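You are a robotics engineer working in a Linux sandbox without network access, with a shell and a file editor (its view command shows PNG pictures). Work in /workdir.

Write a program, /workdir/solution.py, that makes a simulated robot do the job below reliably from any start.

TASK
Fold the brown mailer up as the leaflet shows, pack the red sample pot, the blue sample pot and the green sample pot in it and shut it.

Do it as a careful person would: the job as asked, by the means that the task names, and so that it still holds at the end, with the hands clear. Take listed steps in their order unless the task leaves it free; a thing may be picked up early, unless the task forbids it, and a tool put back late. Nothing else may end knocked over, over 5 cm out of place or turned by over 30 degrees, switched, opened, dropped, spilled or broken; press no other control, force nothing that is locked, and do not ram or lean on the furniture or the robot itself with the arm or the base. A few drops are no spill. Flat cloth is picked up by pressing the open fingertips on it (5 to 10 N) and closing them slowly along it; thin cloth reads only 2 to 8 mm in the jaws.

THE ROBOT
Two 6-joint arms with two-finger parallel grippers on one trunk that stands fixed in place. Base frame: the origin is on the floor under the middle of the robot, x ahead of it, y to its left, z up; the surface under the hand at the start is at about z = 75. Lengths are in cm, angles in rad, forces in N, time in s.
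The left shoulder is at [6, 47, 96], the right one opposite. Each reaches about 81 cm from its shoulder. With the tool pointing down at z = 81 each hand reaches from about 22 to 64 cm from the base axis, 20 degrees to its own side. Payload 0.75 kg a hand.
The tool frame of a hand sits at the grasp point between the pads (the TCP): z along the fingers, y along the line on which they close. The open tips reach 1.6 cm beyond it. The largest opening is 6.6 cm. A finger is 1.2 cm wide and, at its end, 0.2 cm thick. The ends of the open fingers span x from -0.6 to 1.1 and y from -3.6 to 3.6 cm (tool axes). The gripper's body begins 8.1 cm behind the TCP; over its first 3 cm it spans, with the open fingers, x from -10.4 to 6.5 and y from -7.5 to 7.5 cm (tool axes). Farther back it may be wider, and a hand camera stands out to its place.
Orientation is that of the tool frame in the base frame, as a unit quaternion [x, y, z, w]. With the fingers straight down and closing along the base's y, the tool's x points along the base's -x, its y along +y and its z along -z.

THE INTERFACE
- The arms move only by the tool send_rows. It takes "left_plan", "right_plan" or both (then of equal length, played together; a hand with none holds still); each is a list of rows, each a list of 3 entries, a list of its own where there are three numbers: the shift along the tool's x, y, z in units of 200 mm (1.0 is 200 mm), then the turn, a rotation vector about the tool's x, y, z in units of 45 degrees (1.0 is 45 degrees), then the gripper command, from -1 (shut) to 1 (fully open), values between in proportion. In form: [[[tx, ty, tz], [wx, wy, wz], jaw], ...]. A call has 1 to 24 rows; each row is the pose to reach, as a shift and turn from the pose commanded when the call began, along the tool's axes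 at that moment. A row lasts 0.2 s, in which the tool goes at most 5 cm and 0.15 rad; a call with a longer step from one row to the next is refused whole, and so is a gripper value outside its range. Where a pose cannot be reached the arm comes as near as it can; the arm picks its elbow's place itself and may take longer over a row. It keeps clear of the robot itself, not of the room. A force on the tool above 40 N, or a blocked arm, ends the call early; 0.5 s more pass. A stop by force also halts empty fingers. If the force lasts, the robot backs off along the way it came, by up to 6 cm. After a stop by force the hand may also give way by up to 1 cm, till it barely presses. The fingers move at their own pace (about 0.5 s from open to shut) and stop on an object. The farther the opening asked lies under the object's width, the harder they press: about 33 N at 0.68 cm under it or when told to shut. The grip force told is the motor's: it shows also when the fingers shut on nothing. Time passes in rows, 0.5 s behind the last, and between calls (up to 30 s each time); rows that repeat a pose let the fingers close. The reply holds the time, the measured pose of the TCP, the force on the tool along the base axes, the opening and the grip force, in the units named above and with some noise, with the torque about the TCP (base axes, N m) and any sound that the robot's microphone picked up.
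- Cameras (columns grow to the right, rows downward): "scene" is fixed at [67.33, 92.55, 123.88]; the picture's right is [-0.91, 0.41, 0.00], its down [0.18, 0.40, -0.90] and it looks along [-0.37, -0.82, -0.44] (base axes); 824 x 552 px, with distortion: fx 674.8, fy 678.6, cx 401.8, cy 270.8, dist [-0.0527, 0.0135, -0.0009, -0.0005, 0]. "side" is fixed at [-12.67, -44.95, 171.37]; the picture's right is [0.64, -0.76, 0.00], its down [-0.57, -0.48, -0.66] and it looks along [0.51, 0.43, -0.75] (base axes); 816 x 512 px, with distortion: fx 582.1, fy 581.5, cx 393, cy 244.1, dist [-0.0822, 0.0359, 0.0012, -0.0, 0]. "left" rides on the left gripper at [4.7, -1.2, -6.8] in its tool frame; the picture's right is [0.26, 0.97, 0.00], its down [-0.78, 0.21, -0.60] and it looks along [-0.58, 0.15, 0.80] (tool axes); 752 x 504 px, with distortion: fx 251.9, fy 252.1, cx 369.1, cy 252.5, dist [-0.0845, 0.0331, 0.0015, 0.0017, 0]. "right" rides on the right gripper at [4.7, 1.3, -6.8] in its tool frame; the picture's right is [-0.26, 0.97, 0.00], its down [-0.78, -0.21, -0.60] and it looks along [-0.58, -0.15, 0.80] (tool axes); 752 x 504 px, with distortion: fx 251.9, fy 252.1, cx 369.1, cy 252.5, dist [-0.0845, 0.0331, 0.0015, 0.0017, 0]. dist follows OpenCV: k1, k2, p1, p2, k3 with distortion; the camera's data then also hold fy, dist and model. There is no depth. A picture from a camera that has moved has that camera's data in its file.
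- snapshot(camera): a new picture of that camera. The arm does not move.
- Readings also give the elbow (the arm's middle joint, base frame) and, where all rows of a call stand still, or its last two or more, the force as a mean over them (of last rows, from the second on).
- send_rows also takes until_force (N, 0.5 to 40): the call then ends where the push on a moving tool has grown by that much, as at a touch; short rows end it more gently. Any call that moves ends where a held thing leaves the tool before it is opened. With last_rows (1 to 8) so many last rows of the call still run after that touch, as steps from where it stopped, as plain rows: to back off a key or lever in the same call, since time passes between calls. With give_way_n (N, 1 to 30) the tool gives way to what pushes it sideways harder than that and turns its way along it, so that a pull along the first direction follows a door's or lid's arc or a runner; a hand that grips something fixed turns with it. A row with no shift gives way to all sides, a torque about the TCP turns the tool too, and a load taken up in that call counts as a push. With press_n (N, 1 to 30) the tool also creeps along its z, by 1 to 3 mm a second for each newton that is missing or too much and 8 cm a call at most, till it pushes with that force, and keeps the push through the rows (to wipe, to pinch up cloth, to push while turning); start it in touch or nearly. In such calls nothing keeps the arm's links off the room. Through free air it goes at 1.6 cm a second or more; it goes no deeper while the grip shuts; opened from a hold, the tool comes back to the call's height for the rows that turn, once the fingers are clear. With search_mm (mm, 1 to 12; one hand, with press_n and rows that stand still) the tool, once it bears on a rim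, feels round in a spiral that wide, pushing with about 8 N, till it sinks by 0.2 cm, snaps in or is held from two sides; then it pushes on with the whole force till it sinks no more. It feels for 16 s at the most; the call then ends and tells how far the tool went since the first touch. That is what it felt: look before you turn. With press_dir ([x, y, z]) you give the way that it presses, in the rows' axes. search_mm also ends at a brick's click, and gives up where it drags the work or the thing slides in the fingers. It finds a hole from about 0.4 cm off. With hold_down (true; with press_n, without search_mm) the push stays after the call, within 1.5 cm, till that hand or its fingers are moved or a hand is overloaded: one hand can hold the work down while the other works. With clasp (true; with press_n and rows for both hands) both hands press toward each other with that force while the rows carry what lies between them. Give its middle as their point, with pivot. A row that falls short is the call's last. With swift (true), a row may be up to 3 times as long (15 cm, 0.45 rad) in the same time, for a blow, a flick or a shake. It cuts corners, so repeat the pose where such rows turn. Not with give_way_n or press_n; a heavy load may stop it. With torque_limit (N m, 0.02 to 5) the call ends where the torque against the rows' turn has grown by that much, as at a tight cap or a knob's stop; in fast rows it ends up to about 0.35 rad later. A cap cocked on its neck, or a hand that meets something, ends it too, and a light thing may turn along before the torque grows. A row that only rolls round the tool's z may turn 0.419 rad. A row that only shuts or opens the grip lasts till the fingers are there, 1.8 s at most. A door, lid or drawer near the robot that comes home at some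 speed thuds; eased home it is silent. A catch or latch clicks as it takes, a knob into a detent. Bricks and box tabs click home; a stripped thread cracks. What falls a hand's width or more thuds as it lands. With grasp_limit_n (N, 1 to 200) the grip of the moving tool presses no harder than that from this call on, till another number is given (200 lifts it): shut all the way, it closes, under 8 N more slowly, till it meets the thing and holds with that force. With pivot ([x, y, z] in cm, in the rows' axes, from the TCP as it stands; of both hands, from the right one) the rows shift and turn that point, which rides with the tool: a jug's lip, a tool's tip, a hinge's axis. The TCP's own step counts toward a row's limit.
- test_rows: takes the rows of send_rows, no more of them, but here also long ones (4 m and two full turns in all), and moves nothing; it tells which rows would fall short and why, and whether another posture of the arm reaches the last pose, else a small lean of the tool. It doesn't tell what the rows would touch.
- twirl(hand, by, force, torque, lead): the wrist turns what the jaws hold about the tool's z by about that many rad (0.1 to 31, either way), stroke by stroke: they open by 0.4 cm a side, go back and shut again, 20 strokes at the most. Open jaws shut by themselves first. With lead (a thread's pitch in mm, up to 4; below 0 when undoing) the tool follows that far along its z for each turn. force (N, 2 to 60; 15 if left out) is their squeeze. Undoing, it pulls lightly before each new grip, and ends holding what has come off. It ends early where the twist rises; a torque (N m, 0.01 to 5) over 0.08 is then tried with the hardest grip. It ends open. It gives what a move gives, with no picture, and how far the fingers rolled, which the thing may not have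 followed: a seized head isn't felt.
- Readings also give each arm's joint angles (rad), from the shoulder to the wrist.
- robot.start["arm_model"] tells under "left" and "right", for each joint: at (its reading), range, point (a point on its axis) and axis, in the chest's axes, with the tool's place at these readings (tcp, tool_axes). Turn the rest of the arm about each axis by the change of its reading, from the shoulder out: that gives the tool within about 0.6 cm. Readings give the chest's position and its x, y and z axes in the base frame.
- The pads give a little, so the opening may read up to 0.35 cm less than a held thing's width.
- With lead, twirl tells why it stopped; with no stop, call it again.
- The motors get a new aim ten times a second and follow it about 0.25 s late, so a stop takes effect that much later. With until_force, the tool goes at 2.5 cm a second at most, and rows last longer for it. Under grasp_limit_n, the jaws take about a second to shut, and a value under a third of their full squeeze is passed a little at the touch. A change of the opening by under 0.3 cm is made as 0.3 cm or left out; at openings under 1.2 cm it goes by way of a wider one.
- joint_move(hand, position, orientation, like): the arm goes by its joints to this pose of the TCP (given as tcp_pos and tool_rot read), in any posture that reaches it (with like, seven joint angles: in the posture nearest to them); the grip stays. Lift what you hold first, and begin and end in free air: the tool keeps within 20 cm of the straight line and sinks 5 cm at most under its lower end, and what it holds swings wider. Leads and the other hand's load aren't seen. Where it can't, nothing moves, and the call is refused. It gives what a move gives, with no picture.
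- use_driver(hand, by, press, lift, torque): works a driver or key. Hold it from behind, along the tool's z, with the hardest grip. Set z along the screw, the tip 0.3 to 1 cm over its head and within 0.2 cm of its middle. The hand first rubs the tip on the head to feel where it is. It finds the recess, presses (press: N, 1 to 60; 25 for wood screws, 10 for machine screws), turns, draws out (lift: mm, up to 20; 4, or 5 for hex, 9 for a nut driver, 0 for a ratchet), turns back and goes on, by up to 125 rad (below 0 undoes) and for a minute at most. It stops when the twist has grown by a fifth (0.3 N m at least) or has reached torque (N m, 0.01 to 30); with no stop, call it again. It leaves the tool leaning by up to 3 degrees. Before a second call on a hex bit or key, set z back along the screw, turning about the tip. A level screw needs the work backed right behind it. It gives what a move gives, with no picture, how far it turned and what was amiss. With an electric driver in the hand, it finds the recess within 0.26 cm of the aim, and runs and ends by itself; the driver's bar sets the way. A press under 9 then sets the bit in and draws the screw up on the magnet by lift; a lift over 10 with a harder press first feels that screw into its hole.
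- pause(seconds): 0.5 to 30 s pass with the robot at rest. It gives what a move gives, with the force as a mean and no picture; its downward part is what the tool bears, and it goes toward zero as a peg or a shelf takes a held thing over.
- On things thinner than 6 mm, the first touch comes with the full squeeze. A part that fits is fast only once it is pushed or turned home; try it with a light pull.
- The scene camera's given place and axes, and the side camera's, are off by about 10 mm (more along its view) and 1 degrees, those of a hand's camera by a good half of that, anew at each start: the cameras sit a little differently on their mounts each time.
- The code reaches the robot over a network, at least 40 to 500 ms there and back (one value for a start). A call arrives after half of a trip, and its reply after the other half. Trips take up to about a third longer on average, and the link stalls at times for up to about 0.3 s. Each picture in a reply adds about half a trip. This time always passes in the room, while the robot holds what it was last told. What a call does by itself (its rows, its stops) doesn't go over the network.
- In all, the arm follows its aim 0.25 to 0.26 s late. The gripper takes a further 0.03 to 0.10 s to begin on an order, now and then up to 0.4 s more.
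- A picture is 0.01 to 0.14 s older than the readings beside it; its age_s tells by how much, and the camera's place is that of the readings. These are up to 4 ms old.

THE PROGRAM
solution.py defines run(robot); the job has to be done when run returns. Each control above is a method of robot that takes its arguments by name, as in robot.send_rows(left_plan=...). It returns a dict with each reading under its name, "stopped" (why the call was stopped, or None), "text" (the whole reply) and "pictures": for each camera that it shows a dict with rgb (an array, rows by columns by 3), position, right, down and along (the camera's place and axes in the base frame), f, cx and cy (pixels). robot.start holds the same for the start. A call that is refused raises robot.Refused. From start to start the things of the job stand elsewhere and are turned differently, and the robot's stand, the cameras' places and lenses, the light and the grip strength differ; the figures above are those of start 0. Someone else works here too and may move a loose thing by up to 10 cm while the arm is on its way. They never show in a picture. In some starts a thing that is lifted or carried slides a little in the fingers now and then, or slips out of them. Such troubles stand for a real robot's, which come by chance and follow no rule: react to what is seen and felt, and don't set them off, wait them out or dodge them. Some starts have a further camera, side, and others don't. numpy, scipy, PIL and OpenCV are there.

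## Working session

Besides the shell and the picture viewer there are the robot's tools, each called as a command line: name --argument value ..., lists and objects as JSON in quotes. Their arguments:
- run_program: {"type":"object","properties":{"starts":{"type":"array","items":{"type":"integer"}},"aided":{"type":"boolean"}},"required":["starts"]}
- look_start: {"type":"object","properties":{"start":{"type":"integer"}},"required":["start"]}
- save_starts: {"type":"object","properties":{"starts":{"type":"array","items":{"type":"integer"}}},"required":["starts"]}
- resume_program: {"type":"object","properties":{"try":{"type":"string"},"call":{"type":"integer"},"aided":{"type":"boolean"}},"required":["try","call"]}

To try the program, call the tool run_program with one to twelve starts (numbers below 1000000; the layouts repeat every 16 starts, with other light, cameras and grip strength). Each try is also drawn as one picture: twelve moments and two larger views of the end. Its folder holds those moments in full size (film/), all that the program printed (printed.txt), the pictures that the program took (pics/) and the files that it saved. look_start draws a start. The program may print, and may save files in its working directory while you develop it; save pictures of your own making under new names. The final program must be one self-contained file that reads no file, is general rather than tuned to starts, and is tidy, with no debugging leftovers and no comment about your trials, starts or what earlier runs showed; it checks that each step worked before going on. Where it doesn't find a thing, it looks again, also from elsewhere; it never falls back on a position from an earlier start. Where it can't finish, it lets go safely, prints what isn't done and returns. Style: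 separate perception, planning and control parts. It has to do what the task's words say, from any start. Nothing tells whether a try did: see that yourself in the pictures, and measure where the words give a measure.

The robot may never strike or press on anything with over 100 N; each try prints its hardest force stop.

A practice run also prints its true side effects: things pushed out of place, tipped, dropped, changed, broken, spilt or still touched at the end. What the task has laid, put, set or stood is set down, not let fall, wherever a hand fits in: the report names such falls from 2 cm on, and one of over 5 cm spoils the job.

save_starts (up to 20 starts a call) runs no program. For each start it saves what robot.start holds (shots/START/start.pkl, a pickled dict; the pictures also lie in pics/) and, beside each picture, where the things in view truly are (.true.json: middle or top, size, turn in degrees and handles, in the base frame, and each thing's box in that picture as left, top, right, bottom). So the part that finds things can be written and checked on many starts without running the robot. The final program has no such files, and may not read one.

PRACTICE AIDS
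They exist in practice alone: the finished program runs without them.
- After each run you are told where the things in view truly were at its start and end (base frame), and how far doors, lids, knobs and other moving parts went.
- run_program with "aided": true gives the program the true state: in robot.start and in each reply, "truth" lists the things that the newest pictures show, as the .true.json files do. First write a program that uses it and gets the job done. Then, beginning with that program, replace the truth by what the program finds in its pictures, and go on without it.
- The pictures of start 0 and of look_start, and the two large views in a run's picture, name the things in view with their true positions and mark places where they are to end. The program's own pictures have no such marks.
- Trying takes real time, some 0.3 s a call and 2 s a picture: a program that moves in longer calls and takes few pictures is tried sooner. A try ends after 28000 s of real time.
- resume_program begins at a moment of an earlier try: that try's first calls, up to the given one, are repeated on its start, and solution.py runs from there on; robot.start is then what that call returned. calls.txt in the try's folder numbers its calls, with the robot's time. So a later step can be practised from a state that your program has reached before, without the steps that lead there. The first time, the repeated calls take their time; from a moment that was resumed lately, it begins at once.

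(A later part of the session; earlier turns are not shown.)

```bash
cd /workdir && ls dev tmp | head -100
```

```text
dev:
__pycache__
box.py
ctl.py
lib.py
mont.py
ov.py
plot.py
show.sh
vis.py

tmp:
a.py
all_left.png
all_right.png
all_scene.png
all_side.png
cal.pkl
fits.pkl
lay.py
leaf.png
lst.py
m.png
rect.py
rect2.py
sysid.py
sysid2.py
t1.py
t2.py
t3.py
t4.py
t5.py
t6.py
```

```bash
cd /workdir && cat dev/lib.py dev/ctl.py
```

```text
import numpy as np, cv2, json
from scipy.spatial.transform import Rotation as Rot
np.set_printoptions(precision=2,suppress=True,linewidth=160)
def unit(v):
    v=np.asarray(v,float); return v/np.linalg.norm(v)
def pose(R,p):
    T=np.eye(4); T[:3,:3]=R; T[:3,3]=p; return T
def inv(T):
    return pose(T[:3,:3].T,-T[:3,:3].T@T[:3,3])
def app(T,P):
    return np.asarray(P,float)@T[:3,:3].T+T[:3,3]
def rotv(v): return Rot.from_rotvec(v).as_matrix()
def logr(R): return Rot.from_matrix(R).as_rotvec()
def rz(d): return rotv([0,0,np.radians(d)])
def rx(d): return rotv([np.radians(d),0,0])
def ry(d): return rotv([0,np.radians(d),0])
DOWN=np.diag([-1.,1,-1])
def frame(z,y):
    z=unit(z); y=np.asarray(y,float); y=unit(y-z*(y@z)); return np.c_[np.cross(y,z),y,z]
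def lerp(A,B,t):
    return pose(A[:3,:3]@rotv(t*logr(A[:3,:3].T@B[:3,:3])),A[:3,3]+t*(B[:3,3]-A[:3,3]))
TIP=1.6
def tip_pose(R,p):
    return pose(R,np.asarray(p,float)-R[:,2]*TIP)
class Cam:
    def __init__(s,d):
        s.K=np.array([[d['f'],0,d['cx']],[0,d.get('fy',d['f']),d['cy']],[0,0,1.]]); s.dist=np.array(d.get('dist',[0]*5),float)
        R=np.c_[d['right'],d['down'],d['along']]; U,_,V=np.linalg.svd(R)
        s.T=pose(U@V,d['position']); s.rgb=d.get('rgb')
    def proj(s,P,T=None):
        Q=app(inv(s.T if T is None else T),P); z=np.maximum(Q[...,2],1e-3); x=Q[...,0]/z; y=Q[...,1]/z
        k1,k2,p1,p2,k3=s.dist; r=x*x+y*y; f=1+k1*r+k2*r*r+k3*r**3
        return np.stack([s.K[0,0]*(x*f+2*p1*x*y+p2*(r+2*x*x))+s.K[0,2], s.K[1,1]*(y*f+p1*(r+2*y*y)+2*p2*x*y)+s.K[1,2]],-1)
    def rays(s,px,T=None):
        T=s.T if T is None else T
        n=cv2.undistortPointsIter(np.asarray(px,float).reshape(-1,1,2),s.K,s.dist,None,None,(3,50,1e-8)).reshape(-1,2)
        return np.c_[n,np.ones(len(n))]@T[:3,:3].T
    def plane(s,px,z,T=None):
        T=s.T if T is None else T
        d=s.rays(px,T); return T[:3,3]+d*((z-T[2,3])/d[:,2])[:,None]
def load(path):
    from PIL import Image
    d=json.load(open(path[:-4]+'.json')); d['rgb']=np.array(Image.open(path).convert('RGB')); return Cam(d)
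HANDS=('left','right')
class Bot:
    def __init__(s,robot,cmd=None):
        s.robot=robot; s.last=robot.start; s.n=0
        s.cmd={h:s.meas(h) for h in HANDS}; s.jaw={h:s.last[h+'_grip_width']/3.3-1 for h in HANDS}
        s.truth={}; s.note(robot.start); s.log=[]
    def note(s,r):
        for t in r.get('truth',[]) or []: s.truth[t['name'].replace('brown mailer ','')]=t
    def meas(s,h): return pose(Rot.from_quat(s.last[h+'_tool_rot']).as_matrix(),s.last[h+'_tcp_pos'])
    def tip(s,h): return app(s.meas(h),[0,0,TIP])
    def force(s,h): return np.array(s.last.get(h+'_mean force',s.last[h+'_contact_force']))
    def snap(s,c):
        r=s.robot.snapshot(camera=c); s.n+=1; s.note(r); return Cam(r['pictures'][c])
    def angles(s,*names):
        return {k:t['now'] for k,t in s.truth.items() if 'now' in t and (abs(t['now'])>0.25 or k in names)}
    def pause(s,t=0.5):
        s.last=s.robot.pause(seconds=t); s.n+=1; return s.last
    def rows(s,plans,jaws=None,**kw):
        """plans: hand -> list of absolute poses (<=24)"""
        a={}; cur={h:s.cmd[h] for h in plans}; out={h:[] for h in plans}
        for i in range(len(next(iter(plans.values())))):
            k=max(int(np.ceil(max(np.linalg.norm(plans[h][i][:3,3]-cur[h][:3,3])/4.8,np.linalg.norm(logr(cur[h][:3,:3].T@plans[h][i][:3,:3]))/0.145,0.01))) for h in plans)
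            for h in plans: out[h]+=[lerp(cur[h],plans[h][i],(j+1)/k) for j in range(k)]; cur[h]=plans[h][i]
        plans=out
        if len(next(iter(plans.values())))>24:
            r=s.rows({h:L[:24] for h,L in plans.items()},jaws,**kw)
            return r if r['stopped'] else s.rows({h:L[24:] for h,L in plans.items()},jaws,**kw)
        for h,L in plans.items():
            Ci=inv(s.cmd[h]); rows=[]
            for i,T in enumerate(L):
                D=Ci@T; j=(jaws or {}).get(h,s.jaw[h]); j=j[i] if np.ndim(j) else j
                rows.append([(D[:3,3]/20).tolist(),(logr(D[:3,:3])/(np.pi/4)).tolist(),float(np.clip(j,-1,1))])
            a[h+'_plan']=rows
        r=s.robot.send_rows(**a,**kw); s.last=r; s.n+=1
        for h,L in plans.items():
            s.jaw[h]=a[h+'_plan'][-1][2]
            if 'now the measured one' in r['text']: s.cmd[h]=s.meas(h)
            elif r['stopped']:
                pts=[s.cmd[h]]+list(L); m=s.meas(h); best=None
                import re
                g=re.search(r'row (\d+)',r['stopped']); k=int(g.group(1)) if g else len(L)
                for i in range(k):
                    A,B=pts[i],pts[i+1]; d=B[:3,3]-A[:3,3]; t=np.clip((m[:3,3]-A[:3,3])@d/max(d@d,1e-9),0,1)
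                    e=np.linalg.norm(A[:3,3]+t*d-m[:3,3])
                    if best is None or e<=best[0]: best=(e,lerp(A,B,t))
                s.cmd[h]=best[1]
            else: s.cmd[h]=L[-1]
        if r['stopped']: print('  stopped:',r['stopped'])
        extra=[l for l in r['text'].split('\n') if not l.startswith(('left_','right_','chest','time_s','left joints','right joints','stopped','stops so far'))]
        if extra: print('  text:',extra)
        s.log.append(({h:s.cmd[h].copy() for h in HANDS},{k:v for k,v in r.items() if k not in('truth','pictures')}))
        return r
    def path(s,ways,step=2.5,turn=0.12,jaws=None,hold=0,**kw):
        """ways: hand -> list of waypoints (equal count)"""
        n=len(next(iter(ways.values()))); cur={h:s.cmd[h] for h in ways}; out={h:[] for h in ways}
        for i in range(n):
            k=max(1,*[int(np.ceil(max(np.linalg.norm(ways[h][i][:3,3]-cur[h][:3,3])/step,np.linalg.norm(logr(cur[h][:3,:3].T@ways[h][i][:3,:3]))/turn))) for h in ways])
            for h in ways:
                out[h]+=[lerp(cur[h],ways[h][i],(j+1)/k) for j in range(k)]; cur[h]=ways[h][i]
        for h in ways: out[h]+=[cur[h]]*hold
        N=len(next(iter(out.values())))
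        for i in range(0,N,24):
            r=s.rows({h:out[h][i:i+24] for h in ways},jaws,**kw)
            if r['stopped']: break
        return r
    def go(s,h,T,jaw=None,**kw):
        return s.path({h:T if isinstance(T,list) else [T]},jaws=None if jaw is None else {h:jaw},**kw)
    def shift(s,h,d,**kw):
        T=s.cmd[h].copy(); T[:3,3]+=d; return s.go(h,T,**kw)
    def settle(s,h,T,n=3,tol=0.15):
        for i in range(n):
            m=s.meas(h); e=T[:3,3]-m[:3,3]; w=logr(T[:3,:3]@m[:3,:3].T)
            if np.linalg.norm(e)<tol: break
            C=s.cmd[h]; s.go(h,pose(rotv(w*0.7)@C[:3,:3],C[:3,3]+e),hold=1)
    def say(s,tag,*hands):
        for h in hands or HANDS:
            print(f"[{s.n}] {tag} {h} t={s.last['time_s']} tip",s.tip(h),'cmd-meas',s.cmd[h][:3,3]-s.meas(h)[:3,3],'rot',np.degrees(logr(s.cmd[h][:3,:3]@s.meas(h)[:3,:3].T)),'F',s.force(h),'w',s.last[h+'_grip_width'])
def skew(a): return np.array([[0,-a[2],a[1]],[a[2],0,-a[0]],[-a[1],a[0],0]])
def _rz(a): c,s=np.cos(a),np.sin(a); return np.array([[c,-s,0],[s,c,0],[0,0,1.]])
def _ry(a): c,s=np.cos(a),np.sin(a); return np.array([[c,0,s],[0,1.,0],[-s,0,c]])
class Unreachable(Exception): pass
class Arm:
    J=[0,1,3,4,5,6]; UP=np.array([5.955,0,30.0]); FORE=30.0; HAND=19.97
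    def __init__(s,start,h):
        m=start['arm_model'][h]; s.S=np.array(m['point'][1])+[0,0,96.]; s.sg=m['axis'][0][2]
        s.q0=np.array(m['at'])[s.J]; s.rng=np.array(m['range'])[s.J]
    def fk(s,q,full=False):
        R0=_rz(s.sg*q[0]); R1=R0@_ry(q[1]); E=s.S+R1@s.UP; R2=R1@_ry(q[2]); W=E+R2[:,2]*s.FORE
        R3=R2@_rz(s.sg*q[3]); R4=R3@_ry(q[4]); R5=R4@_rz(s.sg*q[5]); T=pose(R5,W+R5[:,2]*s.HAND)
        if not full: return T
        return T,np.array([s.S,s.S,E,W,W,W]),np.array([s.sg*R0[:,2],R0[:,1],R1[:,1],s.sg*R2[:,2],R3[:,1],s.sg*R4[:,2]])
    def solve(s,T):
        d=T[:3,3]-T[:3,2]*s.HAND-s.S; yaw=np.arctan2(d[1],d[0]); L=np.linalg.norm(d); a=np.linalg.norm(s.UP); off=np.arctan2(s.UP[0],s.UP[2])
        c=(L*L-a*a-s.FORE**2)/(2*a*s.FORE)
        if abs(c)>=1: return []
        e=np.arccos(c); q1=np.arctan2(np.hypot(d[0],d[1]),d[2])-np.arctan2(s.FORE*np.sin(e),a+s.FORE*c)-off; q2=e+off
        W=(_rz(yaw)@_ry(q1+q2)).T@T[:3,:3]; out=[]
        for k in (1,-1):
            q=np.array([s.sg*yaw,q1,q2,s.sg*np.arctan2(k*W[1,2],k*W[0,2]),k*np.arccos(np.clip(W[2,2],-1,1)),s.sg*np.arctan2(k*W[2,1],-k*W[2,0])])
            if np.all(q>s.rng[:,0]+0.03) and np.all(q<s.rng[:,1]-0.03): out.append(q)
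        return out
    def ik(s,T,q,n=0):
        c=s.solve(T)
        if not c: raise Unreachable(str(T[:3,3]))
        return min(c,key=lambda x:np.abs(x-q).sum()),0
def tilt(az,t,roll=0):
    """tool leaning t degrees from straight down, pointing toward azimuth az; roll 0: closing line level, real camera underneath"""
    return rz(az)@ry(-t)@DOWN@rz(roll)
def mframe(b):
    t=b.truth['brown mailer']; return pose(rz(t['yaw']+90),[*t['centre'][:2],75.0])
def report(b,tag,*cams):
    for c in cams or ['scene']: b.snap(c)
    t=b.truth['brown mailer']; print(f'[{b.n}] {tag}: mailer',t['centre'],t['yaw']+90,t['tilt'],b.angles())

import sys,pickle
def quiet():
    sys.stdout=open('log.txt','w',buffering=1)
from lib import *
import re
KQ=np.array([43,265,227,10,37,10.4]); PLAY=np.array([2.5,16,6.5,2.5,3,2.5])*1e-3
class Hand:
    def __init__(s,start,h):
        s.h=h; s.arm=Arm(start,h); m=pose(Rot.from_quat(start[h+'_tool_rot']).as_matrix(),start[h+'_tcp_pos'])
        s.q=s.arm.ik(m,np.array(start[h+'_joint angles'])[Arm.J])[0]; s.aim=m; s.cmd=m; s.dir=np.zeros(6); s.bias=np.zeros(6); s.push=np.zeros(3); s.jaw=start[h+'_grip_width']/3.3-1
    def step(s,T,push,q=None):
        if q is None: q,e=s.arm.ik(T,s.q)
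        if np.abs(q-s.q).max()>0.6: raise Unreachable(f'jump {s.h} {s.q} {q}')
        F,P,A=s.arm.fk(q,True); u=q+np.cross(A,app(F,getattr(s,'point',[0,0,TIP]))-P)@push/100/KQ
        s.dir=np.clip(s.dir+(u-getattr(s,'u',s.q))/0.002,-1,1); s.q=q; s.u=u; s.aim=T; s.push=np.array(push,float)
        return s.arm.fk(u+PLAY*s.dir+s.bias)
class Bot2(Bot):
    def __init__(s,robot):
        Bot.__init__(s,robot); s.H={h:Hand(robot.start,h) for h in HANDS}
    def aim(s,h): return s.H[h].aim
    def move(s,ways,step=2.0,turn=0.1,jaws=None,push=None,hold=1,**kw):
        n=len(next(iter(ways.values()))); cur={h:s.H[h].aim for h in ways}; out={h:[] for h in ways}
        for i in range(n):
            k=max(1,*[int(np.ceil(max(np.linalg.norm(ways[h][i][:3,3]-cur[h][:3,3])/step,np.linalg.norm(logr(cur[h][:3,:3].T@ways[h][i][:3,:3]))/turn))) for h in ways])
            for h in ways:
                out[h]+=[lerp(cur[h],ways[h][i],(j+1)/k) for j in range(k)]; cur[h]=ways[h][i]
        for h in ways:
            H=s.H[h]; p0=H.push; p1=np.array((push or {}).get(h,p0),float); N=len(out[h])
            out[h]=[H.step(T,p0+(p1-p0)*(i+1)/N) for i,T in enumerate(out[h])]; out[h]+=[out[h][-1]]*hold
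        N=len(next(iter(out.values())))
        for i in range(0,N,24):
            r=s.rows({h:out[h][i:i+24] for h in ways},jaws,**kw)
            if r['stopped'] or 'out of reach' in r['text']:
                for h in ways: s.resync(h)
                break
        return r
    def travel(s,h,T,jaw=None,like=None):
        H=s.H[h]; q0=H.q; q1=H.arm.ik(T,q0 if like is None else like)[0]; n=2
        while True:
            Q=[q0+(q1-q0)*t for t in np.linspace(0,1,n+1)]; Ts=[H.arm.fk(q) for q in Q]
            if all(np.linalg.norm(a[:3,3]-b[:3,3])<3.5 and np.linalg.norm(logr(a[:3,:3].T@b[:3,:3]))<0.12 for a,b in zip(Ts,Ts[1:])) and np.abs(q1-q0).max()/n<0.15: break
            n+=1
        low=min(app(t,[0,0,TIP])[2] for t in Ts); lift=max(0,min(Ts[0][2,3],Ts[-1][2,3])-1.6-low)
        if lift>1: print('  travel dips',lift)
        L=[H.step(t,np.zeros(3),q) for t,q in zip(Ts[1:],Q[1:])]; L.append(L[-1])
        for i in range(0,len(L),24):
            r=s.rows({h:L[i:i+24]},None if jaw is None else {h:jaw})
            if r['stopped'] or 'out of reach' in r['text']: raise Unreachable(r['text'][-200:])
        qm=np.array(s.last[h+'_joint angles'])[Arm.J]
        if np.abs(qm-q1).max()>0.1: print('  posture differs',qm,q1); H.q=H.u=H.arm.ik(T,qm)[0]
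        print('  travel',h,q1)
    def resync(s,h):
        H=s.H[h]; H.aim=s.meas(h); H.q=H.arm.ik(H.aim,np.array(s.last[h+'_joint angles'])[Arm.J])[0]; H.push=np.zeros(3); H.u=H.q
        if 'out of reach' in s.last['text']: s.cmd[h]=s.meas(h)
    def to(s,h,T,jaw=None,push=None,**kw):
        return s.move({h:T if isinstance(T,list) else [T]},jaws=None if jaw is None else {h:jaw},push=None if push is None else {h:push},**kw)
    def by(s,h,d,**kw):
        T=s.aim(h).copy(); T[:3,3]+=d; return s.to(h,T,**kw)
    def trim(s,h):
        H=s.H[h]; e=H.q-H.arm.ik(s.meas(h),H.q)[0]; H.bias=H.bias+e
    def pt(s,h): return app(s.meas(h),getattr(s.H[h],'point',[0,0,TIP]))
    def apt(s,h): return app(s.aim(h),getattr(s.H[h],'point',[0,0,TIP]))
    def at(s,h,R,p): return pose(R,np.asarray(p,float)-R@getattr(s.H[h],'point',[0,0,TIP]))
    def say(s,tag,*hands):
        for h in hands or HANDS:
            print(f"[{s.n}] {tag} {h[0]} t={s.last['time_s']} pt",s.pt(h),'aim-meas',s.apt(h)-s.pt(h),'F',s.force(h).round(1),'w',s.last[h+'_grip_width'])
    def touch(s,h,floor,push=5,rate=0.3):
        """lower until the tip stops; then press"""
        s.trim(h); s.by(h,[0,0,floor-0.3-s.apt(h)[2]],step=rate)
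        for i in range(4):
            gap=s.pt(h)[2]-s.apt(h)[2]
            if gap>0.25: break
            s.by(h,[0,0,-0.4])
        s.by(h,[0,0,gap],push=[0,0,-push],hold=2); return s.pt(h)[2]
    def save(s,name='state.pkl'):
        pickle.dump((s.n,s.cmd,s.jaw,s.H,s.truth),open(name,'wb'))
    def restore(s,path):
        s.n,s.cmd,s.jaw,s.H,s.truth=pickle.load(open(path,'rb'))
def resumed(robot,path):
    b=Bot2.__new__(Bot2); b.robot=robot; b.last=robot.start; b.log=[]; b.restore(path)
    for h in HANDS: b.H[h].arm=Arm(pickle.load(open('/workdir/shots/0/start.pkl','rb')),h)
    return b

Z=np.array([0,0,1.])
def felt(s,h):
    H=s.H[h]; qm=np.array(s.last[h+'_joint angles'])[Arm.J]; qc=H.arm.ik(s.cmd[h],qm)[0]
    F,P,A=H.arm.fk(qm,True); J=np.cross(A,app(F,getattr(H,'point',[0,0,TIP]))-P)/100
    tau=KQ*(qc-qm-PLAY*H.dir-H.bias); w=1/(KQ*PLAY*0.7+0.04)
    return np.linalg.lstsq(J*w[:,None],tau*w,rcond=None)[0]
Bot2.felt=felt
def say(s,tag,*hands):
    for h in hands or HANDS:
        M=getattr(s,'M',np.eye(4)); R=M[:3,:3].T
        print(f"[{s.n}] {tag} {h[0]} t={s.last['time_s']:.0f} pt",app(inv(M),s.pt(h)),'err',R@(s.apt(h)-s.pt(h)),'felt',(R@s.felt(h)).round(1),'w',s.last[h+'_grip_width'])
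Bot2.say=say
def balls(w):
    B=[]
    for sg in (1,-1):
        for d in (0.4,1.2,2.2,3.4,4.8,6.3,7.8):
            t=0.1+min(d,6.8)*0.17; xw=0.6+min(d,6.8)*0.35
            for x in ((0,) if d<1 else (-(xw-t),xw-t) if d<3 else (-(xw-t),0,xw-t)): B.append([x,sg*(w/2+t),TIP-d,max(t,0.35)])
    for y in np.linspace(-6,6,7):
        for x in (-1.6,1.6): B.append([x,y,-9.6,1.7])
    B+=[[4.6,y,z,2.1] for y in(-1.2,1.2) for z in (-8.2,-10)]+[[-8,y,z,2.5] for y in(-1,1) for z in(-12.8,-14.5)]+[[-4.5,0,-13,2]]+[[0,0,z,3.6] for z in(-13,-16.5,-20)]
    return np.array(B)
def spheres(H,T,w):
    B=balls(w); q=H.arm.ik(T,H.q)[0]; _,P,_=H.arm.fk(q,True)
    A=np.array([[*(P[3]+(P[2]-P[3])*t),3.2] for t in np.linspace(0.12,1,8)])
    return np.vstack([np.c_[app(T,B[:,:3]),B[:,3]],A])
def clear(s,h,Ts,w=None,tag=''):
    o='left' if h=='right' else 'right'; w=(s.jaw[h]+1)*3.3 if w is None else w
    O=spheres(s.H[o],s.H[o].aim,(s.jaw[o]+1)*3.3); out=[]
    for T in Ts:
        S=spheres(s.H[h],T,w); big=S[S[:,3]>1]
        out.append([(np.linalg.norm(S[:,None,:3]-O[None,:,:3],axis=2)-S[:,None,3]-O[None,:,3]).min(),(big[:,2]-big[:,3]-75).min(),(np.hypot(np.maximum(S[:,0]-18,0),np.maximum(S[:,2]-83.3,0))-S[:,3]).min()])
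    m=np.min(out,0); print('  clear',tag,'other/table/platform',m); return m
Bot2.clear=clear
def ori(b,az,t,roll=0): return b.M[:3,:3]@tilt(az,t,roll)
def P(b,*p): return app(b.M,p)
def low_finger(b,h,R,w=6.6):
    b.H[h].point=np.array([0,-np.sign(R[2,1])*w/2,TIP])
def hold(b,h,uv,az,t,N,z=0.3,jaw=1,roll=0,far=True):
    R=ori(b,az,t,roll); b.H[h].point=np.array([0.6*(1 if roll==0 else -1)*(t>5),0,TIP])
    b.clear(h,[b.at(h,R,P(b,*uv,z))],(jaw+1)*3.3,'hold')
    if far: b.travel(h,b.at(h,R,P(b,*uv,z+5)),jaw=jaw)
    b.to(h,b.at(h,R,P(b,*uv,z+1.2)),jaw=jaw,push=[0,0,0]); b.touch(h,75+z,N); b.say('hold',h)
def rep(b,tag,*cams):
    for c in cams or ['scene']: b.snap(c)
    t=b.truth['brown mailer']; a={k.replace('left ','L').replace('right ','R').replace(' wall',''):v for k,v in b.angles().items() if abs(v)>1.4}
    print(f'[{b.n}] {tag}: mailer',t['centre'],t['yaw']+90,t['tilt'],a); b.M=mframe(b)
```

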